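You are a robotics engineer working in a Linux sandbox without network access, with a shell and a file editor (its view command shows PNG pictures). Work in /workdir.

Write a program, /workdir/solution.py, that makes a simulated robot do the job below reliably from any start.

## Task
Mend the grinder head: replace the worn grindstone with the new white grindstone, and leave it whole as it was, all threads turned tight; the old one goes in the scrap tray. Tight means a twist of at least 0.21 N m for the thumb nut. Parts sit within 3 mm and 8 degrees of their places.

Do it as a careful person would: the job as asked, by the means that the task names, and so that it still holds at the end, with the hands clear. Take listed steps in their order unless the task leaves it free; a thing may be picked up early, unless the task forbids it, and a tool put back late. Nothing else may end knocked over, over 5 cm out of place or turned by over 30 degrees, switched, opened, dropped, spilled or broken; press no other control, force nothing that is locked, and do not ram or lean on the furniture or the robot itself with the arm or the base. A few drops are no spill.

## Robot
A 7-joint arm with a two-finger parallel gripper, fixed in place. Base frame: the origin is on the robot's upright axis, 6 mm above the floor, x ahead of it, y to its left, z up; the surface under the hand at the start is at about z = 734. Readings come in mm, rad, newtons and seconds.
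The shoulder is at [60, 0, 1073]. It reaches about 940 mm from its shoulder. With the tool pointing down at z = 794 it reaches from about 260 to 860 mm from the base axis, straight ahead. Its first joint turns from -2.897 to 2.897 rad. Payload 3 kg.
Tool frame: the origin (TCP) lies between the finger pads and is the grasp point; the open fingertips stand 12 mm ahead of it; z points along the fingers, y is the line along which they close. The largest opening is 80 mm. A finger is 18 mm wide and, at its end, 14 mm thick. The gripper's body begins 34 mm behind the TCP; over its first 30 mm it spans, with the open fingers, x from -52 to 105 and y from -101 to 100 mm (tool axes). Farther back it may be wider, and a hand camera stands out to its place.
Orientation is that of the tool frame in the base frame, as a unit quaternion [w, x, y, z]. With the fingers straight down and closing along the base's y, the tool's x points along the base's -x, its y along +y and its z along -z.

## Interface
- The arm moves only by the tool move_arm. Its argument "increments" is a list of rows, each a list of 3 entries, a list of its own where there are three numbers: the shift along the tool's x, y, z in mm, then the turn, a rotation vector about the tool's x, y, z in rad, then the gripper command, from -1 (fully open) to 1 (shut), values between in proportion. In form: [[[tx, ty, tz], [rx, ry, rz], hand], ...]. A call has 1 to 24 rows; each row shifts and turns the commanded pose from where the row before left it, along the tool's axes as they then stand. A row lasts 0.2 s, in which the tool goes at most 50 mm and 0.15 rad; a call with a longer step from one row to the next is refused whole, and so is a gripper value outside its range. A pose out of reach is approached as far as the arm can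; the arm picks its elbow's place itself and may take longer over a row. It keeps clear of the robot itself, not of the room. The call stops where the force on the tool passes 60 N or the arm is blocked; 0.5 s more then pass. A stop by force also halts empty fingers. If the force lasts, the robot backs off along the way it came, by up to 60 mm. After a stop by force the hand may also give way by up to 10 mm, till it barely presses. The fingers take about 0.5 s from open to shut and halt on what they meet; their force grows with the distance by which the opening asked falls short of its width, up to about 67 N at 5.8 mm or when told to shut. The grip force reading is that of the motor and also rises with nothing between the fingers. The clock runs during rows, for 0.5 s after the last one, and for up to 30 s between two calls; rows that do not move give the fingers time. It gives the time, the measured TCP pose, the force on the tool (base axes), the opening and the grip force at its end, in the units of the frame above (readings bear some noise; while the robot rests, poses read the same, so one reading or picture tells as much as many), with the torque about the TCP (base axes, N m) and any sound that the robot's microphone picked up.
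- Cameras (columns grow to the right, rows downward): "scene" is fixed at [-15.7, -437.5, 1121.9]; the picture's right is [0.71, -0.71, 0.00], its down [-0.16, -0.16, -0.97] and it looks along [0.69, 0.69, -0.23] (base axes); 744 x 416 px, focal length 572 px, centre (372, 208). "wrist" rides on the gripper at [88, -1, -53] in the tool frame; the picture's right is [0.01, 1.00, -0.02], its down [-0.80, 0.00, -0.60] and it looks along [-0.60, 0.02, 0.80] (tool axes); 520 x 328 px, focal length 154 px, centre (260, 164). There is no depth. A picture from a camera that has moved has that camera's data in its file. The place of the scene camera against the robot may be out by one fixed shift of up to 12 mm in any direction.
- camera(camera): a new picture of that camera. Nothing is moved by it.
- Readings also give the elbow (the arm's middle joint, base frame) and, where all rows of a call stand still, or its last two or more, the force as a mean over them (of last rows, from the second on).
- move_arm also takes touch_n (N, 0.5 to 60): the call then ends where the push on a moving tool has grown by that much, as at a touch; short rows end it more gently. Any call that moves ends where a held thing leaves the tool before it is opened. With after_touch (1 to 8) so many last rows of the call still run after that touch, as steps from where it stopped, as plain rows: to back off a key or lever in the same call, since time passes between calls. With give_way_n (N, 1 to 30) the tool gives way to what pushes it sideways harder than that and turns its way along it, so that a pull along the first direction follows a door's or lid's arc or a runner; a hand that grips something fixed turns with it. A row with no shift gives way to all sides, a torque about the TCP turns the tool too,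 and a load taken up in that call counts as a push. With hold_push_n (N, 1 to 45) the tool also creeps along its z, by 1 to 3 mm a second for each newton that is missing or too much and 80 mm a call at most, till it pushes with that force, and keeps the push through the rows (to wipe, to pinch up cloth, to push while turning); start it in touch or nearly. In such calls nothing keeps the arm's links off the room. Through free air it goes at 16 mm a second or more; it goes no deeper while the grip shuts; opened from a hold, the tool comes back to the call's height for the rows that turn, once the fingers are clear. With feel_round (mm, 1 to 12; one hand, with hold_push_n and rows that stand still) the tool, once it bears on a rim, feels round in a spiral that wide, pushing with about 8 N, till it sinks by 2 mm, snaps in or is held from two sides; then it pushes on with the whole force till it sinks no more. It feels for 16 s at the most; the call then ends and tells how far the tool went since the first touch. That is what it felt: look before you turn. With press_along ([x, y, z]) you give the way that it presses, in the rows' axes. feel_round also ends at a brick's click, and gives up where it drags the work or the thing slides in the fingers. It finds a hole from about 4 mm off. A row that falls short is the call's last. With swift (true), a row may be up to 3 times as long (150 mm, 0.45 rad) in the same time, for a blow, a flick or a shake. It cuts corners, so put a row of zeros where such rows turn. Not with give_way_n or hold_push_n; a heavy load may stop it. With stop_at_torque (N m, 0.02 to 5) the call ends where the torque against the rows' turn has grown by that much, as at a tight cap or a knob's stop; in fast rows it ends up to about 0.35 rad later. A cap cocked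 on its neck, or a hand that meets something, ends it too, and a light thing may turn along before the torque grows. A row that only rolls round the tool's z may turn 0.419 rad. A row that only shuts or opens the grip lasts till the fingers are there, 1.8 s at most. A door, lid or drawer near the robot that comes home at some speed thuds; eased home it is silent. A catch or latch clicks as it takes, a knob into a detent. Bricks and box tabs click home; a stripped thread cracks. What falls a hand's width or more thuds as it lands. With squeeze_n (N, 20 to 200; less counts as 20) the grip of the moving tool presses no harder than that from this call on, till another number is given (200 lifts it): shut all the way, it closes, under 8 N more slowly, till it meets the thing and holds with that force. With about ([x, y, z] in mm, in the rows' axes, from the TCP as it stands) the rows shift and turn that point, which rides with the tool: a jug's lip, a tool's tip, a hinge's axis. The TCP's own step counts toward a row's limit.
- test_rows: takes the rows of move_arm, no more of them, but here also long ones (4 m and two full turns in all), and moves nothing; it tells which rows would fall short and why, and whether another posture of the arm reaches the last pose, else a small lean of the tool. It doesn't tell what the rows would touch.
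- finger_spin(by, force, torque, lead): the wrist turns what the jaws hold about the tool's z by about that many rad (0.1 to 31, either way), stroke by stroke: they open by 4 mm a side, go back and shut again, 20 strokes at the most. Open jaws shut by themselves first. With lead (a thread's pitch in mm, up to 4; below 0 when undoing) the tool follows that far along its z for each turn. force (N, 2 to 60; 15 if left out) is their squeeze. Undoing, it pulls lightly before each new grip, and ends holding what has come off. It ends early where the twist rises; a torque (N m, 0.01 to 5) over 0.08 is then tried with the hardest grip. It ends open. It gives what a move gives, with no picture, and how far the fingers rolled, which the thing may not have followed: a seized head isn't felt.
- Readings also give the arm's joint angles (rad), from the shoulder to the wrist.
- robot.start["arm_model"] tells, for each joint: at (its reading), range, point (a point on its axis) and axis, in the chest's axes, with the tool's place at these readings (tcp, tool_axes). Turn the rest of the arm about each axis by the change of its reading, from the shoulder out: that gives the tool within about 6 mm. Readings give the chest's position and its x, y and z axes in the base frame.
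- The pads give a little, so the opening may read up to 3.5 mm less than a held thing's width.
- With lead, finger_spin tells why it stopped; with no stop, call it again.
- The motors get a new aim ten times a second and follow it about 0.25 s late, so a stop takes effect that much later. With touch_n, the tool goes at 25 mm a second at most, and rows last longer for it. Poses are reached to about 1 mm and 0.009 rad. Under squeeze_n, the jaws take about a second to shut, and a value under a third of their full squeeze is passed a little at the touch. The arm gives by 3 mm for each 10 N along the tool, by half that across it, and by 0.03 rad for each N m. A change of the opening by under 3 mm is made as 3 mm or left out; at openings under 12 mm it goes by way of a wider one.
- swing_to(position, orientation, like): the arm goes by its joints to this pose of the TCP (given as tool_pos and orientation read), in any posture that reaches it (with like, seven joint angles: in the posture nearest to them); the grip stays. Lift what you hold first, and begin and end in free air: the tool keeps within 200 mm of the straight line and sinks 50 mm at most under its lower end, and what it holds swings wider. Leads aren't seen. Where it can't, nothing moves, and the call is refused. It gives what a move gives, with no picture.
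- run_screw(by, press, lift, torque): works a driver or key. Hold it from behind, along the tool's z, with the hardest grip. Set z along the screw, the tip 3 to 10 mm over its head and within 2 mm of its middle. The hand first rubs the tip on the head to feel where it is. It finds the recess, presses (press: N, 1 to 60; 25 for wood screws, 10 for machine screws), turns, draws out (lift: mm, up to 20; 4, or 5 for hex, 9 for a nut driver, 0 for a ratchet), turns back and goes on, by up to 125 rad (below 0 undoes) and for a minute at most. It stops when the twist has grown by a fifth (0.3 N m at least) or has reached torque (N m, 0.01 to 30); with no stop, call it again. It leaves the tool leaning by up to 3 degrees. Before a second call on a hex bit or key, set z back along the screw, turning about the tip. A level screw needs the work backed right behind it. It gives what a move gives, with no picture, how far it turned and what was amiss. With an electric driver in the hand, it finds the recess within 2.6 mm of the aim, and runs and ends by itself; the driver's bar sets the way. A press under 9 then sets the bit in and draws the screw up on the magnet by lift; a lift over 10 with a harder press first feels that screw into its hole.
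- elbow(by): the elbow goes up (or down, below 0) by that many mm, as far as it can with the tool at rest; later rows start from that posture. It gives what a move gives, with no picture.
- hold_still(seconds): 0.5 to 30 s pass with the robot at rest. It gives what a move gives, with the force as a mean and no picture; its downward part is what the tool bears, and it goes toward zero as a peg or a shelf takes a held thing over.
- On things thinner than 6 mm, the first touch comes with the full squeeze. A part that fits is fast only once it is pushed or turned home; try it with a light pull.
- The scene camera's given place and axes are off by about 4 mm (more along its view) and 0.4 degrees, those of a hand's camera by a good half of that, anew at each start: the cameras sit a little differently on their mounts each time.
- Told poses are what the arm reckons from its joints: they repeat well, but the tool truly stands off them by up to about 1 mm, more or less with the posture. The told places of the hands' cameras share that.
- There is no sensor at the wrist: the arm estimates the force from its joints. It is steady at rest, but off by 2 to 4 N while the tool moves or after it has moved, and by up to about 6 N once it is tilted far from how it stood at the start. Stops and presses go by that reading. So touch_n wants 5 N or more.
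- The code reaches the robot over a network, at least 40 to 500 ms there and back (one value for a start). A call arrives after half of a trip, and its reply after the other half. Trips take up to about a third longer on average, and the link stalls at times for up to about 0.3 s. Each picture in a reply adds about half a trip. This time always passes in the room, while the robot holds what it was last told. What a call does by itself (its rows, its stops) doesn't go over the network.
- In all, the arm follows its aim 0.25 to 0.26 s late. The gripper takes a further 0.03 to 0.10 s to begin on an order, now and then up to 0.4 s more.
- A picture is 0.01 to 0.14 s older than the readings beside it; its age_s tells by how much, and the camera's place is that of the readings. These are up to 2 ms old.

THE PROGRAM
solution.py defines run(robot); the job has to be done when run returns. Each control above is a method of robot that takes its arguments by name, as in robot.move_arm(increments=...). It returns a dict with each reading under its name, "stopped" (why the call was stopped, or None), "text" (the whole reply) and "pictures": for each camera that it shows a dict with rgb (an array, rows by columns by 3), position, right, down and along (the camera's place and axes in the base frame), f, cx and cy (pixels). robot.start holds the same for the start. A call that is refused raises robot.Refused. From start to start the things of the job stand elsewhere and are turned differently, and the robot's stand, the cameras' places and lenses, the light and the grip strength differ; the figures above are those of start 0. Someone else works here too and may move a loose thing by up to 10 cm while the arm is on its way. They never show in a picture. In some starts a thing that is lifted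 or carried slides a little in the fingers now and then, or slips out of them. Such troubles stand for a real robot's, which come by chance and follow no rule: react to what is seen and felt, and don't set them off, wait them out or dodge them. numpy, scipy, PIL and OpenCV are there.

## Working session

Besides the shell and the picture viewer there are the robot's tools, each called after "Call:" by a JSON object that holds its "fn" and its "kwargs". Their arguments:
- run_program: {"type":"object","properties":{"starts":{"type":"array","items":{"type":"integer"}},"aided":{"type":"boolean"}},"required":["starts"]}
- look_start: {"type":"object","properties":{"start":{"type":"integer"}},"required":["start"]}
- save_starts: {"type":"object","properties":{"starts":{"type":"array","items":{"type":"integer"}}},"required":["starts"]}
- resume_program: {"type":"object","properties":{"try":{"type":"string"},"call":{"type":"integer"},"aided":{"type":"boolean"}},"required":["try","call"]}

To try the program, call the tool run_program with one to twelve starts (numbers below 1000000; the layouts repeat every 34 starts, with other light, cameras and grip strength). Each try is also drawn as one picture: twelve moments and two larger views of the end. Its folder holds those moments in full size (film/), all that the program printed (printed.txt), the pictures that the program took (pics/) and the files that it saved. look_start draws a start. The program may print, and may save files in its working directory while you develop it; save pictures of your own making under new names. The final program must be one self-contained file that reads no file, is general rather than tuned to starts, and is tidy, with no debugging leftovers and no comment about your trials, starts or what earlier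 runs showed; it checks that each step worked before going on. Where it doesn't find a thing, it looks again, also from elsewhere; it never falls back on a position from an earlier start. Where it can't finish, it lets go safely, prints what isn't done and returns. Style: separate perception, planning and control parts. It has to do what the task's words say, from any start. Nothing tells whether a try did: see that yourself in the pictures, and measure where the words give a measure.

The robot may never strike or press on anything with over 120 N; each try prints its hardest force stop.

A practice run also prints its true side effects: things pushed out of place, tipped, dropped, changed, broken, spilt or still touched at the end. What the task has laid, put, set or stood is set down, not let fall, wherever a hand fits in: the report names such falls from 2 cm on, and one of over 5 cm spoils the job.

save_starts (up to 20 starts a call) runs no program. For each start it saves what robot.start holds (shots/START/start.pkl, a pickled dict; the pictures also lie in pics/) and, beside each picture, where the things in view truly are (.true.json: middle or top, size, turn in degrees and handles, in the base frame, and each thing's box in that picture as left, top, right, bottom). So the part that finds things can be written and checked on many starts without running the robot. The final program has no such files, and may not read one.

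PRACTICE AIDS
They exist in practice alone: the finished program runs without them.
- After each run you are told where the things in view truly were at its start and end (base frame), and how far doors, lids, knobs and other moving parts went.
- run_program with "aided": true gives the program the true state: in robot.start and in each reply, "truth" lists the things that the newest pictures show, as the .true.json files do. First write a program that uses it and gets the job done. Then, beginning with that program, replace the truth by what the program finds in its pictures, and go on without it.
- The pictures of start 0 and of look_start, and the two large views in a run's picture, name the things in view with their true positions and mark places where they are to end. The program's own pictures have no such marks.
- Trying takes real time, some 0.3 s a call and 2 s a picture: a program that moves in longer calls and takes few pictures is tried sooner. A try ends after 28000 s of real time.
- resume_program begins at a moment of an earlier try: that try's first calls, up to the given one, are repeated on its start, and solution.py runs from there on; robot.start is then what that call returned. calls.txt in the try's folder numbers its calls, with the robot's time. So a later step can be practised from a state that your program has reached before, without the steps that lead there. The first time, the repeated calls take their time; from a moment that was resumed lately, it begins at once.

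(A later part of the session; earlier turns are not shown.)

```bash
cd /workdir && cat src/f_job.py
```

```text
# ======================================================================================
# The job
# ======================================================================================

SEEN = 0.42                      # the least quality of a fit that counts as a sighting
LIKELY = 0.3                     # the same for a part that has fallen
GLIMPSED = 0.18                  # worth a second look
PITCH = 1.25
STROKE = np.pi
FIRST_THREAD = STUD_TOP - 7      # height of the foot of a nut that is about to take the thread
TIGHT_TWIST = 0.55
ATTEMPTS = 9


class Scout:
    """Moves the wrist camera about to find out where things are."""

    def __init__(self, arm):
        self.arm, self.reach = arm, arm.reach
        self.bench = None
        self.first_views = []

    def look_at(self, spot, height, back=0.0, turn=0.0, gap=None):
        """A wrist picture from over a spot on the table, or from further back."""
        arm, yaw = self.arm, self.reach.bearing(spot) + turn
        position = at_height(spot - back * heading(yaw), arm.table_z + height)
        arm.travel(self.reach.drawn_in(hand_pose(position, yaw)), gap)
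        return arm.look()

    def feel_height(self, point, gap):
        """Touches a surface near a point with the fingertips; gives its height and a picture."""
        arm = self.arm
        tool = hand_pose(point + FINGERTIP * UP, self.reach.bearing(point))
        arm.travel(shifted(tool, 14 * UP), gap)
        if not arm.feel(shifted(tool, -12 * UP), 6):
            raise Setback("a surface was not felt where it was seen")
        height, view = arm.height - FINGERTIP - 0.2, arm.look()
        arm.move(shifted(arm.aim, 15 * UP))
        return height, view

    def head_candidates(self):
        arm, shoulder = self.arm, self.reach.shoulder
        scene = arm.look("scene")
        yield from head_spots([arm.look(), scene], shoulder, arm.table_z)
        ahead = self.reach.bearing(transform(scene.camera, (0, 0, 800)))
        for turn in (0.0, 0.6, -0.6):
            view = self.look_at(shoulder + 450 * heading(ahead + turn), 380)
            yield from head_spots([view, arm.look("scene")], shoulder, arm.table_z)

    def find_head(self):
        """A first fit of the head, from two pictures."""
        for spot in self.head_candidates():
            yaw = self.reach.bearing(spot)
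            views = self.first_views = [self.look_at(spot, 325, back=200)]
            rough = head_near(views[0], spot, 100, np.arange(yaw - np.pi, yaw, 0.06))
            if rough.quality > SEEN - 0.1:
                views.append(self.look_at(rough.place[:3, 3], 240, back=30))
                fit = head_in_depth(views, rough)
                if fit.quality > SEEN:
                    return fit
        raise Setback("the grinder head was not found")

    def adopt(self, fit):
        """Takes a fit of the head as the measure of the bench and of the camera's mount."""
        if fit.quality < SEEN:
            raise Setback("the grinder head was not seen well enough")
        self.arm.mount, self.arm.table_z = fit.mount, fit.place[2, 3]
        self.bench = Bench(Thing("grinder head", HEAD, fit.scale, fit.place),
                           self.first_views[0].on(fit.mount))

    def measure_head(self, fit):
        """Fixes the head's pose from several sides, and its height and the table's by touch."""
        views = self.first_views
        self.adopt(fit)
        for turn in (1.7, -1.3, 0.0):
            views.append(self.look_at(fit.place[:3, 3], 185 if turn else 165, turn=turn))
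        fit = refit_head(views, fit.place, fit.scale, 8, 0.04)
        self.adopt(fit)
        head = self.bench.head
        top, view = self.feel_height(head.spot + head.height * UP, 44 * head.scale)
        foot, _ = self.feel_height(plan_parking(self.bench.stack[0], self.bench, self.reach), 44)
        if abs(top - foot - head.height) > 5:
            raise Setback("the grinder head does not feel as tall as it looks")
        scale = (top - foot) / HEAD.height
        self.adopt(refit_head([*views, view], lifted_to(fit.place, foot), scale))

    def survey(self):
        self.measure_head(self.find_head())
        for thing in (self.bench.white, self.bench.tray):
            if not self.spot_in(self.first_views[0].on(self.arm.mount), thing, 450):
                self.search(thing)
        return self.bench

    def spot_in(self, view, thing, radius):
        """Looks in a picture for a thing that stands round where it was; tells if it is there."""
        bench, kind, near = self.bench, thing.kind, at_height(thing.spot, self.bench.z)
        if kind is WHITE_STONE and view.eye[2] - bench.z > 230:
            kind = DISTANT_STONE
        scale, sizes = (1.0, (0.93, 1.0, 1.07)) if kind is TRAY else (thing.scale, (1.0,))
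        taken = [other.spot for other in bench.loose(thing) if other.kind.radius == kind.radius]

        def credible(seen):
            spot = seen.place[:3, 3]
            return (seen.quality > SEEN and view.pixel_size(spot) < kind.radius / 7
                    and apart(spot, bench.head.spot) > 70 and bench.ahead(spot) > -190
                    and all(apart(spot, other) > 22 for other in taken))

        found = list(filter(credible, sightings(view, kind, scale, near, radius, sizes=sizes)))
        if found:
            seen = max(found, key=lambda one: one.quality - apart(one.place[:3, 3], near) / 500)
            thing.place = thing.turned_like(seen.place, yaw_of(thing.place))
            thing.scale = seen.scale
        return bool(found)

    def search(self, thing):
        """Looks for a standing thing from several places."""
        front = self.bench.head.spot - 180 * heading(self.bench.square_yaw)
        side = 220 * heading(self.bench.square_yaw + np.pi / 2)
        for spot, height in ((thing.spot, 200), (front, 300), (front + side, 240),
                             (front - side, 240), (front, 200)):
            if self.spot_in(self.look_at(spot, height, back=30), thing, 400):
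                return
        raise Setback(f"the {thing.name} was not found")

    def home_in(self, part):
        """Follows a standing part till the camera is right over it; gives that picture."""
        for _ in range(ATTEMPTS):
            before = part.spot
            view = self.look_at(before, 135, back=-45, gap=part.open_gap)
            if not self.spot_in(view, part, 130):
                break
            if apart(before, part.spot) < 5:
                part.place = refit([view], part.kind, part.scale, part.place, ON_TABLE).place
                return view
        raise Setback(f"the {part.name} does not stand where it was left")

    def examine(self, part, spot):
        """Fits a part in any pose to pictures of a spot from all sides."""
        arm, bench, views = self.arm, self.bench, []
        spots, tint = resting_spots(part, spot, bench), bench.table.tint_of(part.kind)
        if not len(spots):
            return Sighting(part.place, part.scale, 0.0)
        for yaw in self.reach.bearing(spot) + np.array([-1.5, 0, 1.5, 3]):
            arm.travel(plan_close_look(part, spot, yaw, bench, self.reach), FULL_GAP)
            views.append(arm.look())
            views[-1].screens = bench.shapes(part) if spot[2] <= bench.z else []
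        fits = list(fallen_places(views, part.kind, part.scale, tint, spots))
        for fit in fits:
            fit.quality *= 1 if bench.has_room(part, fit.place) else 0.5
        return best_of(fits)

    def suspect_spots(self, part, last):
        """Where a part may be: where it was, where the table has changed, or on the head."""
        arm, bench = self.arm, self.bench
        if apart(last, bench.head.spot) > 120:
            yield last
        for first in self.first_views:
            arm.travel(first.tool, first.gap)
            now = arm.look()
            now.screens = bench.shapes(part) + [(HEAD.shape, bench.head.place, bench.head.scale)]
            spots = bench.table.changed_spots(first.on(arm.mount), now, part.kind)
            spots = [spot for spot in spots if bench.ahead(spot) > -190]
            yield from sorted(spots, key=lambda spot: apart(spot, last))[:3]
            yield bench.deck(part)

    def track_down(self, part):
        """Finds a part that may have fallen, and how it lies."""
        tried, fits = [], []
        for spot in self.suspect_spots(part, at_height(part.middle(part.place), self.bench.z)):
            while len(fits) < 16 and all(np.linalg.norm(spot - other) > 15 for other in tried):
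                tried.append(spot)
                fits.append(self.examine(part, spot))
                if GLIMPSED < fits[-1].quality < SEEN and spot[2] <= self.bench.z:
                    spot = at_height(part.middle(fits[-1].place), spot[2])
            if best_of(fits).quality > (LIKELY if part.small else SEEN):
                break
        best = best_of(fits)
        if best.quality < LIKELY:
            raise Setback(f"the {part.name} was not found")
        part.place = part.either_end_up(best.place)[0]


class Handler:
    """Takes parts up, carries them and leaves them again."""

    def __init__(self, scout):
        self.scout, self.bench = scout, scout.bench
        self.arm, self.reach = scout.arm, scout.reach

    def holds(self, part):
        return part.held is not None and abs(self.arm.gap - part.width) < 4

    def check_hold(self, part):
        if not self.holds(part):
            part.mounted = False
            raise Setback(f"the {part.name} is not between the jaws")

    def update_hold(self, part):
        """Checks that a part is still in the hand and notes how it hangs; tells if it has slid."""
        arm = self.arm
        self.check_hold(part)
        seen = carried_place(arm.look(), part.kind, part.scale, arm.pose @ part.looks)
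        slide = inverse(arm.pose) @ seen.place @ inverse(part.looks)
        edge = transform(part.looks, circle(part.radius, part.height / 2, 8))
        if seen.quality < SEEN or np.linalg.norm(transform(slide, edge) - edge, axis=1).max() < 1.3:
            return False
        part.held, part.looks = slide @ part.held, slide @ part.looks
        return True

    def above(self, part, tool):
        """The pose over a grip from which the fingertips have yet to come down round the part."""
        return lifted_to(tool, part.spot[2] + part.height + FINGERTIP + 12)

    def reach_round(self, part, tool):
        """Brings the open jaws down round a part."""
        arm = self.arm
        arm.travel(self.above(part, tool), part.open_gap)
        if arm.feel(tool, 10, step=5) and arm.height > tool[2, 3] + 3:
            raise Setback(f"the fingers met something at the {part.name}")

    def shut_on(self, part):
        self.arm.run(clasp(part.width))
        part.held = part.looks = inverse(self.arm.pose) @ part.place
        part.held[1, 3] = 0.0
        self.check_hold(part)

    def pick_from_table(self, part, plan):
        """Takes a part up with the hand's pose that plan() gives, and measures how it is held."""
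        arm, kind, scale = self.arm, part.kind, part.scale
        top_view = self.scout.home_in(part)
        self.reach_round(part, plan())
        free = standing_place([top_view, arm.look()], kind, scale, part.place)
        if free.quality < SEEN - 0.1:
            raise Setback(f"the {part.name} is no longer where it was")
        part.place = free.place
        self.shut_on(part)
        view = arm.look()
        gripped = refit([view], kind, scale, arm.pose @ part.held, ON_TABLE)
        part.held = inverse(arm.pose) @ lifted_to(gripped.place, self.bench.z)
        part.looks = inverse(arm.pose) @ carried_place(view, kind, scale, gripped.place).place
        arm.move(shifted(arm.aim, 12 * UP), step=8)

    def pick_from_head(self, part, lean=0.0):
        tool = hand_pose(part.grip_point(part.place, lean), self.bench.square_yaw, lean)
        self.reach_round(part, tool)
        self.shut_on(part)
        self.draw_off(part)

    def draw_off(self, part):
        arm = self.arm
        rise = self.bench.z + part.kind.entry * part.scale + 6 - (arm.aim @ part.held)[2, 3]
        part.mounted = arm.feel(shifted(arm.aim, rise * UP), 50, step=5)
        self.check_hold(part)
        if part.mounted:
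            raise Setback(f"the {part.name} did not come off")

    def carry(self, part, place):
        """Brings a held part to a pose in free air, no higher than it has to go."""
        arm, cover = self.arm, self.bench.stack[0]
        hurdle = part.kind.entry
        if cover.mounted and passes_at(arm.aim[:3, 3], place[:3, 3], cover.spot) < 65 * cover.scale:
            hurdle = HEAD.height
        target = place @ inverse(part.held)
        arm.travel(target, cruise=hurdle * part.scale + 14 + target[2, 3] - place[2, 3], step=30)

    def let_go(self, part):
        arm = self.arm
        self.check_hold(part)
        held = arm.pose @ part.held
        part.place, part.held = upright(held[:3, 3], yaw_of(held)), None
        arm.grip(part.open_gap)
        arm.move(self.above(part, arm.aim), step=20)

    def set_down(self, part, place):
        arm = self.arm

        def hovers():
            return part.lowest(arm.pose @ part.held)[2] > place[2, 3] + 5.5

        self.carry(part, shifted(place, 40 * UP))
        self.update_hold(part)
        tool = place @ inverse(part.held)
        if not (arm.feel(shifted(tool, 8 * UP), 10, step=5) or arm.feel(shifted(tool, -8 * UP), 6)):
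            raise Setback(f"nothing bears the {part.name}")
        if hovers() and (not self.update_hold(part) or hovers()):
            self.bench.table.block(place[:3, 3])
            raise Setback(f"something is in the way of the {part.name}")
        self.let_go(part)

    def park(self, part):
        aim = self.arm.aim
        place = upright(plan_parking(part, self.bench, self.reach), yaw_of(aim @ part.held))
        self.set_down(part, plan_release(part, place, 24, self.bench, self.reach, yaw_of(aim)))

    def slide_on(self, part, seat, slack):
        """Lowers a held part over its shaft or studs till it is within slack of a pose."""
        arm = self.arm
        entry = self.bench.z + part.kind.entry * part.scale
        self.carry(part, lifted_to(seat, entry + 12))
        pattern = search_pattern(1.1, 2) if part.kind is NUT else search_pattern(1.8, 1)
        offsets = iter(pattern)
        for _ in pattern:
            if self.update_hold(part):
                offsets = iter(pattern)
            goal = shifted(seat, next(offsets))
            arm.move(lifted_to(goal, entry + 5) @ inverse(part.held), step=5)
            arm.feel(shifted(goal, -5 * UP) @ inverse(part.held), 10, step=3)
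            self.check_hold(part)
            if (arm.pose @ part.held)[2, 3] < seat[2, 3] + slack:
                return
            arm.move(shifted(arm.aim, (entry + 8 - (arm.aim @ part.held)[2, 3]) * UP), step=5)
        raise Setback(f"the {part.name} does not go on")

    def back_off(self, gap):
        arm = self.arm
        arm.grip(gap)
        with suppress(Setback):
            arm.move(arm.aim @ pose((0, 0, -35)), step=15)
        if arm.wrist_flipped:
            arm.unwind()
        clear = at_height(arm.aim[:3, 3], max(arm.height, self.bench.z + CRUISE))
        arm.move(self.reach.drawn_in(hand_pose(clear, yaw_of(arm.aim))))

    def righting_plan(self, part):
        """The best grip of a fallen part, and the ways to go with it, that the arm can follow."""
        arm, bench, tried = self.arm, self.bench, []
        for grip in plan_regrips(part, bench, self.reach):
            if any(np.linalg.norm(turn_between(grip.tool, other)) < 0.15 for other in tried):
                continue
            tried.append(grip.tool)
            approach = arm.way_to(grip.tool @ pose((0, 0, -40)), CRUISE + 50 * lean_of(grip.tool))
            if not arm.can_follow([*approach, grip.tool]):
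                continue
            hang = grip.tool[2, 3] - min(part.lowest(part.place)[2], hand_bottom(grip.tool, 0))
            for tipping, laying in plan_tippings(part, grip, bench, self.reach):
                carrying = arm.way_to(tipping[0], 145 + hang, grip.tool) + tipping[1:]
                if arm.can_follow([*approach, grip.tool, *carrying, *laying[1::2]]):
                    return grip, approach, carrying, laying
        raise Setback(f"the {part.name} cannot be gripped as it lies")

    def tip_up(self, part):
        """Takes a fallen part to bare table and leaves it there as upright as one grip can."""
        arm = self.arm
        grip, approach, carrying, laying = self.righting_plan(part)
        arm.move(*approach, gap=grip.open_gap)
        arm.feel(grip.tool, 12, step=4)
        arm.run(clasp(grip.width))
        if arm.gap > grip.width / 2:
            out = way_out(part, self.bench)
            arm.move(shifted(arm.aim, out), shifted(carrying[0], out), step=8, touch_n=30)
            part.held = part.looks = grip.held
            arm.move(carrying[1], step=25)
            arm.move(*carrying[2:], step=8, touch_n=25)
            arm.feel(shifted(arm.aim, -18 * UP), 7)
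            if laying:
                arm.move(*laying, step=10)
                part.place = laid_flat(part, carrying[-1] @ grip.held)
            else:
                part.place = arm.pose @ grip.held
            part.held = None
        self.back_off(grip.open_gap)

    def stand_up(self, part):
        """Sees to it that a part stands on the table, unless it is on its seat or scrapped."""
        for _ in range(ATTEMPTS):
            self.scout.track_down(part)
            if part.settle_on_seat() or part is self.bench.worn and self.bench.in_tray(part):
                return
            if self.bench.stands(part):
                part.place = upright(part.spot, yaw_of(part.place))
                return
            self.tip_up(part)
        raise Setback(f"the {part.name} could not be stood up")


class Threader:
    """Undoes and tightens the thumb nuts, half a turn at a time."""

    def __init__(self, handler):
        self.handler, self.bench = handler, handler.bench
        self.arm, self.reach = handler.arm, handler.reach

    def stroke_ends(self, nut):
        """The hand's headings between which it swings a nut: after and before tightening."""
        low = self.reach.unwound_yaw(hand_pose(nut.seat[:3, 3], self.bench.square_yaw)) - 1.1
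        return low, low + STROKE

    def is_threaded(self):
        """Pulls lightly at the gripped nut, and tells whether it held."""
        arm = self.arm
        height = arm.height
        pull = height + 5 - arm.aim[2, 3]
        arm.run(plunge(-pull))
        held = arm.height - height < 2.5
        if held:
            arm.run(plunge(pull))
        return held

    def regrip(self, nut, yaw, height):
        """Opens the jaws, swings them round the nut to a heading and shuts them again.

        Shutting draws the hand onto the stud's axis, which tells better where that is.
        """
        arm, gap = self.arm, nut.open_gap
        tool = hand_pose(at_height(nut.seat[:3, 3], height), yaw_of(arm.aim))
        arm.run(jaws(gap) + arm.steps_between(arm.aim, tool, 10, gap)
                + roll(self.reach.unwound_yaw(tool) - yaw, gap) + clasp(nut.width))
        self.handler.check_hold(nut)
        across = heading(yaw + np.pi / 2)
        nut.seat = shifted(nut.seat, across * (across @ (arm.pose - nut.seat)[:3, 3]))
        self.bench.align_with_studs()

    def unscrew(self, nut):
        arm, yaw = self.arm, self.stroke_ends(nut)[0]
        self.handler.reach_round(nut, hand_pose(nut.grip_point(nut.place), yaw))
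        self.handler.shut_on(nut)
        loose = self.bench.z + FIRST_THREAD * nut.scale
        for stroke in range(30):
            arm.run(roll(-STROKE))
            nut.place = lifted_to(nut.seat, min(nut.spot[2] + PITCH / 2, loose))
            nut.held = nut.looks = inverse(arm.pose) @ lifted_to(nut.seat, loose)
            if loose - nut.spot[2] < 3.5 and not self.is_threaded():
                return self.handler.draw_off(nut)
            for turn in (np.pi / 2, 0) if stroke < 2 else (0,):
                self.regrip(nut, yaw + turn, nut.grip_point(nut.place)[2])
        raise Setback(f"the {nut.name} does not come undone")

    def screw_on(self, nut):
        arm, yaw = self.arm, self.stroke_ends(nut)[1]
        loose = upright(at_height(nut.seat[:3, 3], self.bench.z + FIRST_THREAD * nut.scale),
                        yaw + yaw_of(arm.aim @ nut.held) - yaw_of(arm.aim))
        self.handler.slide_on(nut, loose, 4)
        arm.run(plunge(2))
        nut.mounted, nut.place = True, loose
        idle_twists = [arm.twist]
        for stroke in range(24):
            to_go = nut.spot[2] - nut.seat[2, 3]
            pace = TURN_PER_ROW if to_go < 1.5 else ROLL_PER_ROW
            steps = roll(STROKE, per_row=pace) if stroke else orbit(nut.held, STROKE)
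            if arm.run(steps, stop_at_torque=0.35):
                idle_twists.append(arm.twist)
            elif self.tighten(nut, np.median(idle_twists)):
                if to_go > 4:
                    raise Setback(f"the {nut.name} jams short of its seat")
                self.handler.let_go(nut)
                nut.place = nut.seat
                return
            if stroke == 0 and not self.is_threaded():
                nut.mounted = False
                raise Setback(f"the {nut.name} did not take the thread")
            nut.place = lifted_to(nut.seat, max(nut.spot[2] - PITCH / 2, nut.seat[2, 3]))
            self.regrip(nut, yaw, nut.grip_point(nut.place)[2] - 1)
        raise Setback(f"the {nut.name} does not get tight")

    def tighten(self, nut, idle_twist):
        """Turns on in small steps while the stroke lasts; tells whether the nut is tight."""
        arm, twists = self.arm, []
        while self.reach.unwound_yaw(arm.aim) > self.stroke_ends(nut)[0] and len(twists) < 50:
            arm.run(roll(0.07))
            twists.append(arm.twist - idle_twist)
            if len(twists) >= 3 and min(twists[-3:]) > 0.4 and np.mean(twists[-3:]) > TIGHT_TWIST:
                return True
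            if len(twists) >= 12 and np.mean(twists[-12:]) > 0.33:
                return True
        return False


class Mender:
    """The steps of the job, each tried again after a setback."""

    def __init__(self, scout):
        self.scout, self.bench = scout, scout.bench
        self.arm, self.reach = scout.arm, scout.reach
        self.handler = Handler(scout)
        self.threader = Threader(self.handler)

    def take_off(self, part):
        if not part.mounted:
            return
        if part.kind is NUT:
            self.threader.unscrew(part)
        else:
            self.handler.pick_from_head(part)
        self.handler.park(part)

    def scrap(self, stone):
        bench, handler, tray = self.bench, self.handler, self.bench.tray
        if bench.in_tray(stone):
            return
        lean = scrapping_lean(stone, bench, self.reach)
        if stone.mounted:
            handler.pick_from_head(stone, lean)
        else:
            handler.pick_from_table(stone, lambda: plan_grip(
                stone, bench, self.reach, self.reach.bearing(stone.spot), [lean]))
        for _ in range(ATTEMPTS):
            before, place = tray.spot, plan_scrapping(stone, bench, self.reach)
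            handler.carry(stone, lifted_to(place, bench.z + 120))
            view = self.arm.look()
            view.screens = [(stone.kind.shape, self.arm.pose @ stone.held, stone.scale)]
            if not self.scout.spot_in(view, tray, 130):
                self.scout.search(tray)
            if apart(before, tray.spot) < 15:
                break
        handler.set_down(stone, plan_scrapping(stone, bench, self.reach))
        self.scout.spot_in(self.scout.look_at(tray.spot, CRUISE, back=30), tray, 130)
        if not bench.in_tray(stone):
            raise Setback(f"the {stone.name} is not in the {tray.name}")

    def put_on(self, part):
        bench, handler = self.bench, self.handler

        def square_grip():
            yaw = yaw_of(part.turned_like(part.place, yaw_of(part.seat))) + np.pi / 2
            return plan_grip(part, bench, self.reach, yaw)

        if part.mounted:
            handler.pick_from_head(part)
        else:
            handler.pick_from_table(part, square_grip)
        ways = part.kind.symmetry
        seat = plan_release(part, part.seat, ways, bench, self.reach, bench.square_yaw)
        handler.slide_on(part, seat, 2)
        part.mounted = True
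        handler.let_go(part)

    def fasten(self, nut):
        if nut.mounted:
            self.threader.unscrew(nut)
        else:
            self.handler.pick_from_table(nut, lambda: plan_grip(
                nut, self.bench, self.reach, self.threader.stroke_ends(nut)[1]))
        self.threader.screw_on(nut)

    def free_hand(self, part):
        """Puts a carried part down, if need be right where it is, and lifts the hand clear."""
        arm, handler = self.arm, self.handler
        for _ in range(3):
            if part.carried and handler.holds(part) and tilt_of(arm.pose @ part.held) < 0.4:
                with suppress(Setback):
                    handler.park(part)
        if part.carried:
            part.place = arm.pose @ part.held
            if arm.gap > 3:
                arm.feel(lifted_to(arm.aim, self.bench.z), 8, step=5)
        part.held = None
        handler.back_off(max(part.open_gap, arm.gap + 6 * (arm.opening == SHUT)))

    def persist(self, step, part):
        for attempt in range(ATTEMPTS):
            try:
                if attempt:
                    self.free_hand(part)
                    if not part.mounted:
                        self.handler.stand_up(part)
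                return step(part)
            except Setback as setback:
                trouble = setback
        with suppress(Setback):
            self.free_hand(part)
        raise trouble

    def steps(self):
        bench = self.bench
        return ([(self.take_off, part) for part in bench.nuts + bench.stack]
                + [(self.scrap, bench.worn)]
                + [(self.put_on, part) for part in [bench.white] + bench.stack[::-1]]
                + [(self.fasten, nut) for nut in bench.nuts])

    def mend(self):
        steps = self.steps()
        try:
            while steps:
                self.persist(*steps[0])
                del steps[0]
            print("The grinder head is mended.")
        except Setback as setback:
            left = [f"{step.__name__.replace('_', ' ')} the {part.name}" for step, part in steps]
            print(f"Stopped: {setback}. Not done: {', '.join(left)}.")
        with suppress(Setback):
            self.scout.look_at(self.bench.head.spot, 300, back=120)


def run(robot):
    scout = Scout(Arm(robot))
    for _ in range(3):
        try:
            scout.survey()
        except Setback as setback:
            trouble = setback
        else:
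            return Mender(scout).mend()
    print(f"Stopped: {trouble}. Nothing is done.")
```

```bash
cd /workdir && cat src/e_control.py && cat src/a_geometry.py && cat dev/x_play.py dev/build.sh dev/sub.py
```

```text
# ======================================================================================
# Control
# ======================================================================================

ROWS_PER_CALL = 24
TURN_PER_ROW = 0.14
ROLL_PER_ROW = 0.41
SHUT = 0.0
ROUGH_TABLE_Z = 734.0
CRUISE = 175.0                   # over the table, clear of the head


class Arm:
    """Moves the tool, and keeps track of the pose that the robot was last told."""

    def __init__(self, robot):
        self.robot = robot
        self.reading = robot.start
        self.reach = Reach(robot.start)
        self.aim = self.pose
        self.opening = self.gap
        self.mount = np.eye(4)
        self.table_z = ROUGH_TABLE_Z

    @property
    def pose(self):
        w, x, y, z = self.reading["orientation"]
        return pose(self.reading["tool_pos"], Rotation.from_quat([x, y, z, w]).as_matrix())

    @property
    def height(self):
        return self.reading["tool_pos"][2]

    @property
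    def gap(self):
        return self.reading["finger_gap"]

    @property
    def twist(self):
        """The torque against tightening."""
        return self.reading["moment"][2]

    @property
    def wrist_flipped(self):
        return abs(self.reading["joint angles"][4]) > 1.6

    def look(self, camera="wrist"):
        picture = self.robot.camera(camera=camera)["pictures"][camera]
        view = View(picture, self.pose, self.gap)
        return view.on(self.mount) if camera == "wrist" else view

    def run(self, steps, **options):
        """Runs steps of (shift, turn, opening) in the tool's axes; tells whether all ran."""
        for first in range(0, len(steps), ROWS_PER_CALL):
            batch = steps[first:first + ROWS_PER_CALL]
            try:
                self.reading = self.robot.move_arm(increments=rows_of(batch), **options)
            except self.robot.Refused as refusal:
                raise Setback("a move was refused") from refusal
            for shift, turn, self.opening in batch:
                self.aim = self.aim @ pose(shift, turn)
            if self.reading["stopped"] or np.linalg.norm((self.pose - self.aim)[:3, 3]) > 15:
                self.aim = self.pose
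                return False
        return True

    def steps_between(self, start, end, step, gap, turn=TURN_PER_ROW):
        """A straight way in even steps, turning the way round that the last joint allows."""
        yaws = [self.reach.unwound_yaw(tool) for tool in (start, end)]
        first, last = (upright((0, 0, 0), -yaw) @ pose(turn=tool[:3, :3])
                       for yaw, tool in zip(yaws, (start, end)))
        way, swing, tip = end[:3, 3] - start[:3, 3], yaws[1] - yaws[0], turn_between(first, last)
        count = int(max(np.linalg.norm(way) / step,
                        (abs(swing) + np.linalg.norm(tip)) / turn)) + 1
        poses = [upright(start[:3, 3] + share * way, yaws[0] + share * swing)
                 @ first @ pose(turn=share * tip) for share in np.linspace(0, 1, count + 1)]
        return [((inverse(a) @ b)[:3, 3], turn_between(a, b), gap)
                for a, b in zip(poses, poses[1:])]

    def move(self, *targets, step=45.0, gap=None, **options):
        """Goes through free air by way of these poses."""
        gap = self.opening if gap is None else gap
        steps = [one for start, end in zip((self.aim, *targets), targets)
                 for one in self.steps_between(start, end, step, gap)]
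        if not self.run(steps, **options):
            raise Setback("the arm was stopped on its way")
        error = (inverse(self.aim) @ self.pose)[:3, 3]
        self.aim = self.aim @ pose(0.4 * error, 0.4 * turn_between(self.aim, self.pose))

    def way_to(self, target, cruise=CRUISE, start=None):
        """Poses that lead up to a height over the table, across, and down to a target."""
        ends, level = (self.aim if start is None else start, target), self.table_z + cruise
        return [lifted_to(end, level) for end in ends if end[2, 3] < level] + [target]

    def travel(self, target, gap=None, cruise=CRUISE, step=45.0):
        self.move(*self.way_to(target, cruise), gap=gap, step=step)

    def can_follow(self, targets):
        """Asks the robot, without moving it, whether it could go by way of these poses."""
        steps = [one for start, end in zip((self.aim, *targets), targets)
                 for one in self.steps_between(start, end, 500, self.opening, turn=1.5)]
        try:
            reply = self.robot.test_rows(increments=rows_of(steps[:ROWS_PER_CALL]))
        except self.robot.Refused:
            return False
        return "every row is in reach" in reply["text"]

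    def feel(self, target, force, step=2.0):
        """Goes slowly towards a pose; tells whether it touched something on the way."""
        return not self.run(self.steps_between(self.aim, target, step, self.opening), touch_n=force)

    def grip(self, gap):
        self.run(jaws(gap))

    def unwind(self):
        """Lifts the hand high and swings the arm back into the posture in which it began."""
        start = self.robot.start
        with suppress(Setback):
            self.move(lifted_to(self.aim, start["tool_pos"][2]))
        if self.height > self.table_z + CRUISE + 50:
            with suppress(self.robot.Refused):
                self.reading = self.robot.swing_to(
                    position=start["tool_pos"], orientation=start["orientation"],
                    like=start["joint angles"])
            self.aim = self.pose


def rows_of(steps):
    return [[[float(v) for v in shift], [float(v) for v in turn],
             float(np.clip(1 - 2 * gap / FULL_GAP, -1, 1))] for shift, turn, gap in steps]


def jaws(gap):
    return [((0, 0, 0), (0, 0, 0), gap)]


def clasp(width):
    """Closes gently on a thing first, and only then with the whole force."""
    return jaws(width - 2) + jaws(SHUT)


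def plunge(depth, gap=SHUT):
    return [((0, 0, depth), (0, 0, 0), gap)]


def roll(angle, gap=SHUT, per_row=ROLL_PER_ROW):
    count = int(np.ceil(abs(angle) / per_row))
    return [((0, 0, 0), (0, 0, angle / count), gap)] * count


def orbit(held, angle):
    """Turns a held part clockwise about its own axis, however it sits in the jaws."""
    count = int(np.ceil(abs(angle) / TURN_PER_ROW))
    step = held @ upright((0, 0, 0), -angle / count) @ inverse(held)
    return [(step[:3, 3], turn_between(np.eye(4), step), SHUT)] * count


"""Mends the grinder head: strips it, scraps the worn stone, fits the new one, closes it.

Lengths are in mm, angles in rad, poses are 4 x 4 matrices in the base frame.
The file has five parts: geometry, perception, planning, control and the job itself.
"""
from contextlib import suppress
from copy import copy
from dataclasses import dataclass, replace

import cv2
import numpy as np
from scipy import ndimage
from scipy.spatial.distance import cdist
from scipy.spatial.transform import Rotation


class Setback(Exception):
    """A step did not work out."""


# ======================================================================================
# Geometry
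# ======================================================================================

UP = np.array([0.0, 0.0, 1.0])
FINGERTIP = 12.0                 # how far the fingertips stand ahead of the TCP
FULL_GAP = 80.0


def wrap(angle, period=2 * np.pi):
    """The equivalent angle that is nearest to zero."""
    return (angle + period / 2) % period - period / 2


def unit(vectors):
    return vectors / (np.linalg.norm(vectors, axis=-1, keepdims=True) + 1e-12)


def heading(angle):
    return np.array([np.cos(angle), np.sin(angle), 0.0])


def at_height(point, z):
    return np.array([point[0], point[1], z], float)


def apart(a, b):
    """Level distance between two points."""
    return float(np.hypot(a[0] - b[0], a[1] - b[1]))


def passes_at(start, end, point):
    """How near a level way from start to end comes to a point."""
    way = end[:2] - start[:2]
    share = np.clip((point[:2] - start[:2]) @ way / (way @ way + 1e-9), 0, 1)
    return apart(start[:2] + share * way, point)


def pose(position=(0, 0, 0), turn=(0, 0, 0)):
    """A pose from a position and a rotation vector or matrix."""
    result = np.eye(4)
    turn = np.asarray(turn, float)
    result[:3, :3] = turn if turn.ndim == 2 else Rotation.from_rotvec(turn).as_matrix()
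    result[:3, 3] = position
    return result


def upright(position, yaw=0.0):
    return pose(position, (0, 0, yaw))


def hand_pose(position, yaw, lean=0.0):
    """The tool pointing down, its camera looking towards yaw, its tip leant that way."""
    return upright(position, yaw) @ pose(turn=(0, np.pi - lean, 0))


def inverse(a):
    return pose(-a[:3, :3].T @ a[:3, 3], a[:3, :3].T)


def transform(a, points):
    return np.asarray(points, float) @ a[:3, :3].T + a[:3, 3]


def shifted(a, by):
    return pose(a[:3, 3] + by, a[:3, :3])


def lifted_to(a, z):
    return pose(at_height(a[:3, 3], z), a[:3, :3])


def turn_between(a, b):
    """Rotation vector, in the axes of a, that turns a into b."""
    return Rotation.from_matrix(a[:3, :3].T @ b[:3, :3]).as_rotvec()


def turn_onto(a, b):
    """Rotation vector of the shortest turn from one direction to another."""
    axis = np.cross(a, b)
    sine = np.linalg.norm(axis)
    return axis * np.arctan2(sine, np.dot(a, b)) / (sine + 1e-12)


def yaw_of(a):
    """Heading of a part or of the hand, taken from its y axis, which leaning keeps level."""
    return float(np.arctan2(-a[0, 1], a[1, 1]))


def tilt_of(a):
    return float(np.arccos(np.clip(a[2, 2], -1, 1)))


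def turned_about(a, point, turn):
    """A pose after a turn about a point, both given in the base frame."""
    return pose(point, turn) @ shifted(a, -np.asarray(point))


def spun(a, count):
    """So many poses that differ from a by even turns about its own z axis."""
    return [a @ upright((0, 0, 0), 2 * np.pi * k / count) for k in range(count)]


def all_tilts(step):
    """Poses whose z axes point every way, about a step apart."""
    return [turn @ pose(turn=(tilt, 0, 0)) for tilt in np.linspace(0, np.pi, int(np.pi / step) + 1)
            for turn in spun(np.eye(4), int(2 * np.pi * np.sin(tilt) / step) + 1)]


def circle(radius, z, count):
    a = 2 * np.pi * np.arange(count) / count
    return np.column_stack([radius * np.cos(a), radius * np.sin(a), np.full(count, z)])


def level_grid(half_width, step):
    """Level offsets that fill a disc."""
    line = np.arange(-(half_width // step), half_width // step + 1) * step
    x, y = (v.ravel() for v in np.meshgrid(line, line))
    return np.column_stack([x, y, np.zeros_like(x)])[np.hypot(x, y) <= half_width + step / 2]


class Shape:
    """The edges by which a thing is recognised, and the upright cylinders that hide them.

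    An edge with a girth is the middle line of something round, of which the two flanks show.
    """

    SPACING = 2.5

    def __init__(self):
        self.points = np.zeros((0, 3))
        self.tangents = np.zeros((0, 3))
        self.girths = np.zeros(0)
        self.solids = []

    def _add(self, points, tangents, girth=0.0):
        self.points = np.vstack([self.points, points])
        self.tangents = np.vstack([self.tangents, unit(tangents)])
        self.girths = np.append(self.girths, girth * np.ones(len(points)))
        return self

    def arc(self, radius, z, x=0.0, middle=0.0, span=2 * np.pi):
        count = max(int(span * 3), int(radius * span / self.SPACING))
        a = middle + span * ((np.arange(count) + 0.5) / count - 0.5)
        return self._add(
            np.column_stack([x + radius * np.cos(a), radius * np.sin(a), z + 0 * a]),
            np.column_stack([-np.sin(a), np.cos(a), 0 * a]))

    def line(self, start, end, spacing=SPACING, girth=0.0):
        start, way = np.array(start, float), np.subtract(end, start)
        count = max(4, int(np.linalg.norm(way) / spacing))
        share = (np.arange(count) + 1) / (count + 1)
        return self._add(start + np.outer(share, way), np.tile(way, (count, 1)), girth)

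    def helix(self, radius, bottom, top, turns, girth):
        span = 2 * np.pi * turns
        a = np.linspace(0, span, int(abs(span) * radius / self.SPACING))
        climb = (top - bottom) / span
        return self._add(
            np.column_stack([radius * np.cos(a), radius * np.sin(a), bottom + climb * a]),
            np.column_stack([-np.sin(a), np.cos(a), climb / radius + 0 * a]), girth)

    def polygon(self, sides, radius, z, first_corner, spacing=SPACING):
        corners = [radius * heading(first_corner + 2 * np.pi * k / sides) + z * UP
                   for k in range(sides + 1)]
        for start, end in zip(corners, corners[1:]):
            self.line(start, end, spacing)
        return self

    def solid(self, radius, bottom, top, x=0.0, y=0.0):
        self.solids.append((x, y, radius, bottom, top))
        return self

    def flanks(self, radius, bottom, top):
        return self.line(bottom * UP, top * UP, girth=radius)

    def include(self, other, z=0.0):
        """Adds another shape that stands at a height."""
        self.solids += [(x, y, r, low + z, high + z) for x, y, r, low, high in other.solids]
        return self._add(other.points + z * UP, other.tangents, other.girths)

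    @property
    def hull(self):
        """Points on the rims of the cylinders."""
        return np.vstack([circle(radius, z, 24) + (x, y, 0)
                          for x, y, radius, *ends in self.solids for z in ends])

    @property
    def core(self):
        """Points well within the cylinders."""
        return np.vstack([circle(0.7 * radius, bottom + share * (top - bottom), 5) + (x, y, 0)
                          for x, y, radius, bottom, top in self.solids for share in (0.15, 0.85)])

    def seen_from(self, eye):
        """Edge points and tangents that are in sight of an eye given in the shape's frame."""
        aside = np.cross(self.tangents, eye - self.points)
        nearness = self.girths / (np.linalg.norm(aside, axis=1) + 1e-9)
        sharp, rounded = nearness == 0, (nearness > 0) & (nearness < 2 / 3)
        along, aside = self.tangents[rounded], unit(aside[rounded]) * self.girths[rounded, None]
        middles = self.points[rounded] + np.cross(aside, along) * nearness[rounded, None]
        aside *= np.sqrt(1 - nearness[rounded, None] ** 2)
        points = np.vstack([self.points[sharp], middles - aside, middles + aside])
        shown = ~self.hides(points, eye)
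        return points[shown], np.vstack([self.tangents[sharp], along, along])[shown]

    def hides(self, points, eye, margin=-0.4):
        ray = eye - points
        rise = np.where(np.abs(ray[:, 2]) < 1e-6, 1e-6, ray[:, 2])
        run = np.sum(ray[:, :2] ** 2, axis=1) + 1e-9
        hidden = np.zeros(len(points), bool)
        for x, y, radius, bottom, top in self.solids:
            ends = (np.array([[bottom - margin], [top + margin]]) - points[:, 2]) / rise
            enter, leave = np.clip(np.sort(ends, axis=0), 0, 1)
            offset = points[:, :2] - (x, y)
            nearest = np.clip(-np.sum(offset * ray[:, :2], axis=1) / run, enter, leave)
            miss = np.linalg.norm(offset + nearest[:, None] * ray[:, :2], axis=1)
            hidden |= (leave > enter) & (miss < radius + margin)
        return hidden



# practice harness: strips the head, then lets parts fall askew to exercise the recovery
_rng=np.random.default_rng()
def _drop(self,part,on_head,flip=False):
    arm,b,h=self.arm,self.bench,self.handler
    lean=0.5 if part.kind is not NUT else 0.35
    if part.mounted: h.pick_from_head(part)
    else: h.pick_from_table(part,lambda:plan_grip(part,b,self.reach,b.square_yaw,[lean]))
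    p=(_rng.uniform(-35,35),-_rng.uniform(15,45),128) if on_head else (_rng.uniform(-130,130),-_rng.uniform(60,170),70 if part.small else 120)
    yaw=b.square_yaw+_rng.uniform(-.5,.5)
    def tool(l,z=0):
        T=hand_pose((0,0,0),yaw,l); P=T@part.held; q=transform(b.head.place,p)
        return shifted(T,q+z*UP-at_height(part.middle(P),part.lowest(P)[2]))
    T=tool(_rng.uniform(-0.6,-0.1) if not on_head else _rng.uniform(0,.5))
    while clearance(hand_points(T,80),b.pillars(part))<10: T=shifted(T,5*UP)
    arm.travel(T,cruise=220); part.place=arm.pose@part.held; part.held=None; part.mounted=False
    arm.grip(80); print('DROP',part.name,np.round(p),round(np.degrees(tilt_of(part.place)))); h.back_off(80)
def mend(self):
    b=self.bench
    for step,part in self.steps()[:5]: self.persist(step,part)
    A,N,M=b.stack[2],*b.nuts; lost=[]
    for part,on_head in SCENES(b):
        if part in lost: continue
        try:
            self.persist(lambda p:_drop(self,p,on_head),part); self.handler.stand_up(part); print('RECOVERED',part.name,_true(part))
        except Setback as e:
            print('FAILED',part.name,e); lost.append(part)
            with suppress(Setback): self.free_hand(part)
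    self.scout.look_at(self.bench.head.spot, 300, back=120)
Mender.mend=mend
def SCENES(b):
    A,N,M=b.stack[2],*b.nuts
    return [(A,0),(N,0),(A,0),(M,0),(A,1),(N,0),(A,1)]
#!/bin/sh
cd /workdir
cat src/a_geometry.py src/b_parts.py src/c_view.py src/d_plan.py src/e_control.py src/f_job.py "$@" > solution.py
python3 -c "import ast;ast.parse(open('solution.py').read())" && wc -l solution.py
def sub(p,pairs):
    s=open(p).read()
    for a,b in pairs:
        assert s.count(a)==1,(p,a,s.count(a))
        s=s.replace(a,b)
    open(p,'w').write(s)
def between(p,a,b,new):
    s=open(p).read(); i=s.index(a); j=s.index(b,i+1) if b else len(s)
    open(p,'w').write(s[:i]+new+s[j:])
```

```bash
cd /workdir && cat dev/debug.py; ls runs/030_start79 | head; grep -v '^\s*$' runs/030_start79/log.txt | cut -c1-200 | sed -n 1,400p | grep -n -E 'EXAMINE|RIGHTING|SETBACK|SLID' | head -30
```

```text
# ---------------- development only ----------------
import pickle, traceback, inspect, time
np.set_printoptions(suppress=True, precision=2, linewidth=200)
import builtins
_log=open('log.txt','w')
def print(*a):
    builtins.print(*a,file=_log,flush=True)
    if not str(a[0]).startswith((' ','==','DROP','RECOV')): builtins.print(*a)
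class Spy:
    def __init__(s, robot):
        s.r=robot; s.start=robot.start; s.Refused=robot.Refused; s.last=robot.start; s.n=0; s.calls=0; s.truth=None; s.stack=[]
    def move_arm(s, **kw):
        rep=s.last=s.r.move_arm(**kw); s.calls+=1
        w,x,y,z=rep['orientation']; T=pose(rep['tool_pos'],Rotation.from_quat([x,y,z,w]).as_matrix())
        extra=[l for l in rep['text'].split('\n') if not l.startswith(('stops so far','chest','elbow','clock','orient','tool_pos','force','moment','finger_gap','grasp_force','joint','mean force'))]
        print(f"  #{s.calls} t{rep['clock']} {s.stack[-1] if s.stack else ''} n{len(kw['increments'])} p{rep['tool_pos']} y{np.degrees(yaw_of(T)):.1f} l{np.degrees(lean_of(T)):.0f} F{rep['force']} Mz{rep['moment'][2]} g{rep['finger_gap']}/{rep['grasp_force']}", ' | '.join(extra)[:170])
        return rep
    def camera(s, **kw):
        rep=s.r.camera(**kw); s.calls+=1; s.pic=rep['pictures'][kw['camera']]; s.truth=rep.get('truth'); return rep
    def test_rows(s, **kw):
        rep=s.r.test_rows(**kw); s.calls+=1; print('   test',len(kw['increments']),rep['text'][:150].replace('\n',' ')); return rep
    def __getattr__(s, n):
        def f(**kw):
            s.calls+=1; return getattr(s.r,n)(**kw)
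        return f
SPY=None
def _trace(cls,name):
    f=getattr(cls,name)
    def g(self,*a,**k):
        what=name+'('+','.join(x.name for x in a if isinstance(x,Thing))+')'
        if len(SPY.stack)<2: print('==',what,'call',SPY.calls)
        SPY.stack.append(name); SPY.what=what
        try: return f(self,*a,**k)
        except Setback as e:
            if not hasattr(e,'told'): print('!! SETBACK',what,e); e.told=1
            raise
        finally: SPY.stack.pop()
    g.__name__=name
    setattr(cls,name,g)
def _fmt(T): return f"{T[:3,3].round(2)} yaw {np.degrees(yaw_of(T)):.1f} tilt {np.degrees(tilt_of(T)):.1f}"
def _truth(spot):
    if SPY.truth:
        for t in SPY.truth:
            if 'centre' in t and apart(t['centre'],spot)<25 and abs(t['foot_top_z'][0]-spot[2])<8: print('     T',t['name'],t['centre'],t['yaw'],t['tilt'],t['foot_top_z'])
def _true(part,truth=None):
    key={'cover':'throat','upper plate':'upper','auger':'feed','worn grindstone':'worn','white grindstone':'white'}.get(part.name,'thumb')
    return [(t['centre'],t['tilt']) for t in truth or SPY.truth or [] if t['name'].startswith(key) and 'centre' in t]
def _things():
    b=SCOUT.bench
    return [dict(name=t.name,scale=t.scale,place=t.place,seat=t.seat,mounted=t.mounted,held=t.held,looks=t.looks) for t in (*b.things,b.head)] if b else []
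_look=Arm.look
def look(self,camera='wrist'):
    v=_look(self,camera); SPY.n+=1
    pickle.dump(dict(pic=SPY.pic,tool=self.pose,gap=self.gap,mount=self.mount if camera=='wrist' else None,truth=SPY.truth,things=_things(),stack=list(SPY.stack)),open(f'v{SPY.n:03d}.pkl','wb'))
    print(f'  #{SPY.calls} picture v{SPY.n:03d}',SPY.stack[-1:])
    return v
Arm.look=look
_spot=Scout.spot_in
def spot_in(self,view,thing,*a,**k):
    b=thing.place; r=_spot(self,view,thing,*a,**k); print('   spot',thing.name,r,_fmt(thing.place),'moved',round(apart(b[:3,3],thing.spot),1)); _truth(thing.spot); return r
Scout.spot_in=spot_in
_ex=Scout.examine
def examine(self,part,spot,*a):
    n=SPY.n; t0=time.process_time(); r=_ex(self,part,spot,*a)
    print('   EXAMINE',part.name,'|',n+1,SPY.n,'|',*spot.round(1),'| q',round(r.quality,2),part.middle(r.place).round(1),round(np.degrees(tilt_of(r.place))),'true',_true(part),'cpu',round(time.process_time()-t0)); return r
Scout.examine=examine
_rp=Handler.righting_plan
def righting_plan(self,part):
    t0=time.process_time(); r=_rp(self,part); g=r[0]
    print('   RIGHTING',part.name,'lean',round(np.degrees(lean_of(g.tool))),'x.z',g.tool[2,0].round(2),'y.z',g.tool[2,1].round(2),'width',round(g.width),'landing',round(np.degrees(tilt_of(g.landing))),'room',round(clearance(hand_points(g.tool,g.open_gap),self.bench.pillars(part)),1),'cpu',round(time.process_time()-t0)); return r
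Handler.righting_plan=righting_plan
_sightings=sightings
def sightings(*a,**k):
    r=_sightings(*a,**k); print('   sightings',[(round(x.quality,2),*x.place[:2,3].round().astype(int).tolist()) for x in r[:3]]); return r
_sp=standing_place
def standing_place(*a,**k):
    r=_sp(*a,**k); print('   standing q',round(r.quality,2),_fmt(r.place),'moved',(r.place-a[3])[:3,3]); _truth(r.place[:3,3]); return r
_uh=Handler.update_hold
def update_hold(self,part):
    r=_uh(self,part); h=self.arm.pose@part.held
    print('   held' if not r else '   SLID',part.name,_fmt(h)); _truth(h[:3,3]); return r
Handler.update_hold=update_hold
_cp=carried_place
def carried_place(view,kind,scale,guess):
    seen=_cp(view,kind,scale,guess); h=inverse(view.tool)@seen.place; ref=inverse(view.tool)@guess
    print('   hold',SPY.stack[-1][:6],'q',round(seen.quality,2),'d',(h-ref)[:3,3],'rot deg',np.degrees(Rotation.from_matrix(h[:3,:3]@ref[:3,:3].T).as_rotvec()))
    return seen
_mh=Scout.adopt
def adopt(self,fit):
    _mh(self,fit); print('   HEAD',_fmt(fit.place),round(fit.scale,4),'q',round(fit.quality,2),'mount',self.arm.mount[:3,3],1e3*Rotation.from_matrix(self.arm.mount[:3,:3]).as_rotvec(),[(t['centre'],t['foot_top_z']) for t in SPY.truth or [] if t['name'][:5] in('throa','white')])
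Scout.adopt=adopt
_do=Handler.draw_off
def draw_off(self,part):
    if part.kind is NUT:
        b=self.bench; print('   STUD',part.name,part.seat[:2,3].round(2),'in head frame',transform(inverse(b.head.place),part.seat[:3,3])[:2].round(2),'nominal',round(STUD_OFFSET*part.scale,2),'seat',_fmt(b.white.seat))
    return _do(self,part)
Handler.draw_off=draw_off
_lg=Handler.let_go
def let_go(self,part,*a,**k):
    h=self.arm.pose@part.held; print('   LETGO',part.name,_fmt(h),'vs seat',(h-part.seat)[:3,3],'over table',round(h[2,3]-self.bench.z,2)); return _lg(self,part,*a,**k)
Handler.let_go=let_go
for _c in (Scout,Handler,Threader,Mender):
  for _n,_f in list(vars(_c).items()):
    if callable(_f) and not inspect.isgeneratorfunction(_f) and _n not in('__init__','mend','above','holds','spot_in','look_at','persist','steps','stroke_ends','check_hold','adopt'): _trace(_c,_n)
_init=Scout.__init__
def __init__(self,arm):
    global SCOUT
    SCOUT=self; _init(self,arm)
Scout.__init__=__init__
_run=run
def run(robot):
    global SPY
    SPY=Spy(robot)
    pickle.dump({k:v for k,v in robot.start.items() if k!='pictures'},open('start.pkl','wb'))
    try: _run(SPY)
    except Exception: print(traceback.format_exc()[-900:])
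calls.txt
film
film.png
log.txt
pics
printed.txt
solution.py
start.pkl
v001.pkl
v002.pkl
144:   SLID cover [367.87 381.87 784.82] yaw -50.4 tilt 0.7
190:!! SETBACK carry(worn grindstone) the arm was stopped on its way
208:   EXAMINE worn grindstone | 16 19 | 432.8 457.1 744.8 | q 0.71 [431.9 408.5 758.5] 179 true [] cpu 14
212:   RIGHTING worn grindstone lean 1 x.z -0.0 y.z 0.02 width 71 landing 179 room 3.0 cpu 14
229:   EXAMINE worn grindstone | 20 23 | 431.9 408.5 744.8 | q 0.69 [455.2 422.  758.7] 179 true [] cpu 14
233:   RIGHTING worn grindstone lean 3 x.z -0.06 y.z 0.0 width 71 landing 179 room 4.8 cpu 14
252:   EXAMINE worn grindstone | 25 28 | 472.8 427.1 744.8 | q 0.69 [471.6 433.6 758.9] 179 true [] cpu 13
256:   RIGHTING worn grindstone lean 7 x.z -0.13 y.z 0.01 width 71 landing 179 room 4.3 cpu 13
275:   EXAMINE worn grindstone | 30 33 | 482.8 437.1 744.8 | q 0.71 [478.5 446.1 759.7] 176 true [] cpu 12
279:   RIGHTING worn grindstone lean 22 x.z 0.37 y.z 0.07 width 71 landing 176 room 2.7 cpu 12
284:!! SETBACK tip_up(worn grindstone) the arm was stopped on its way
303:   EXAMINE worn grindstone | 35 38 | 487.8 432.1 744.8 | q 0.71 [484.  442.3 759.4] 176 true [] cpu 12
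307:   RIGHTING worn grindstone lean 19 x.z 0.33 y.z 0.04 width 71 landing 176 room 2.0 cpu 12
325:   EXAMINE worn grindstone | 40 43 | 507.8 457.1 744.8 | q 0.67 [513.7 412.2 758.7] 179 true [] cpu 11
329:   RIGHTING worn grindstone lean 53 x.z 0.8 y.z -0.0 width 71 landing 62 room 0.5 cpu 12
348:   EXAMINE worn grindstone | 45 48 | 487.8 432.1 744.8 | q 0.69 [482.7 439.9 758.7] 179 true [] cpu 13
352:   RIGHTING worn grindstone lean 4 x.z -0.06 y.z 0.01 width 71 landing 179 room 3.5 cpu 14
370:   EXAMINE worn grindstone | 50 53 | 482.8 432.1 744.8 | q 0.71 [479.3 443.7 758.8] 179 true [] cpu 12
374:   RIGHTING worn grindstone lean 15 x.z 0.26 y.z 0.0 width 71 landing 179 room 3.3 cpu 13
392:   EXAMINE worn grindstone | 55 58 | 492.8 432.1 744.8 | q 0.68 [486.9 437.8 757.7] 179 true [] cpu 12
397:   RIGHTING worn grindstone lean 3 x.z -0.05 y.z -0.0 width 71 landing 179 room 2.3 cpu 12
```

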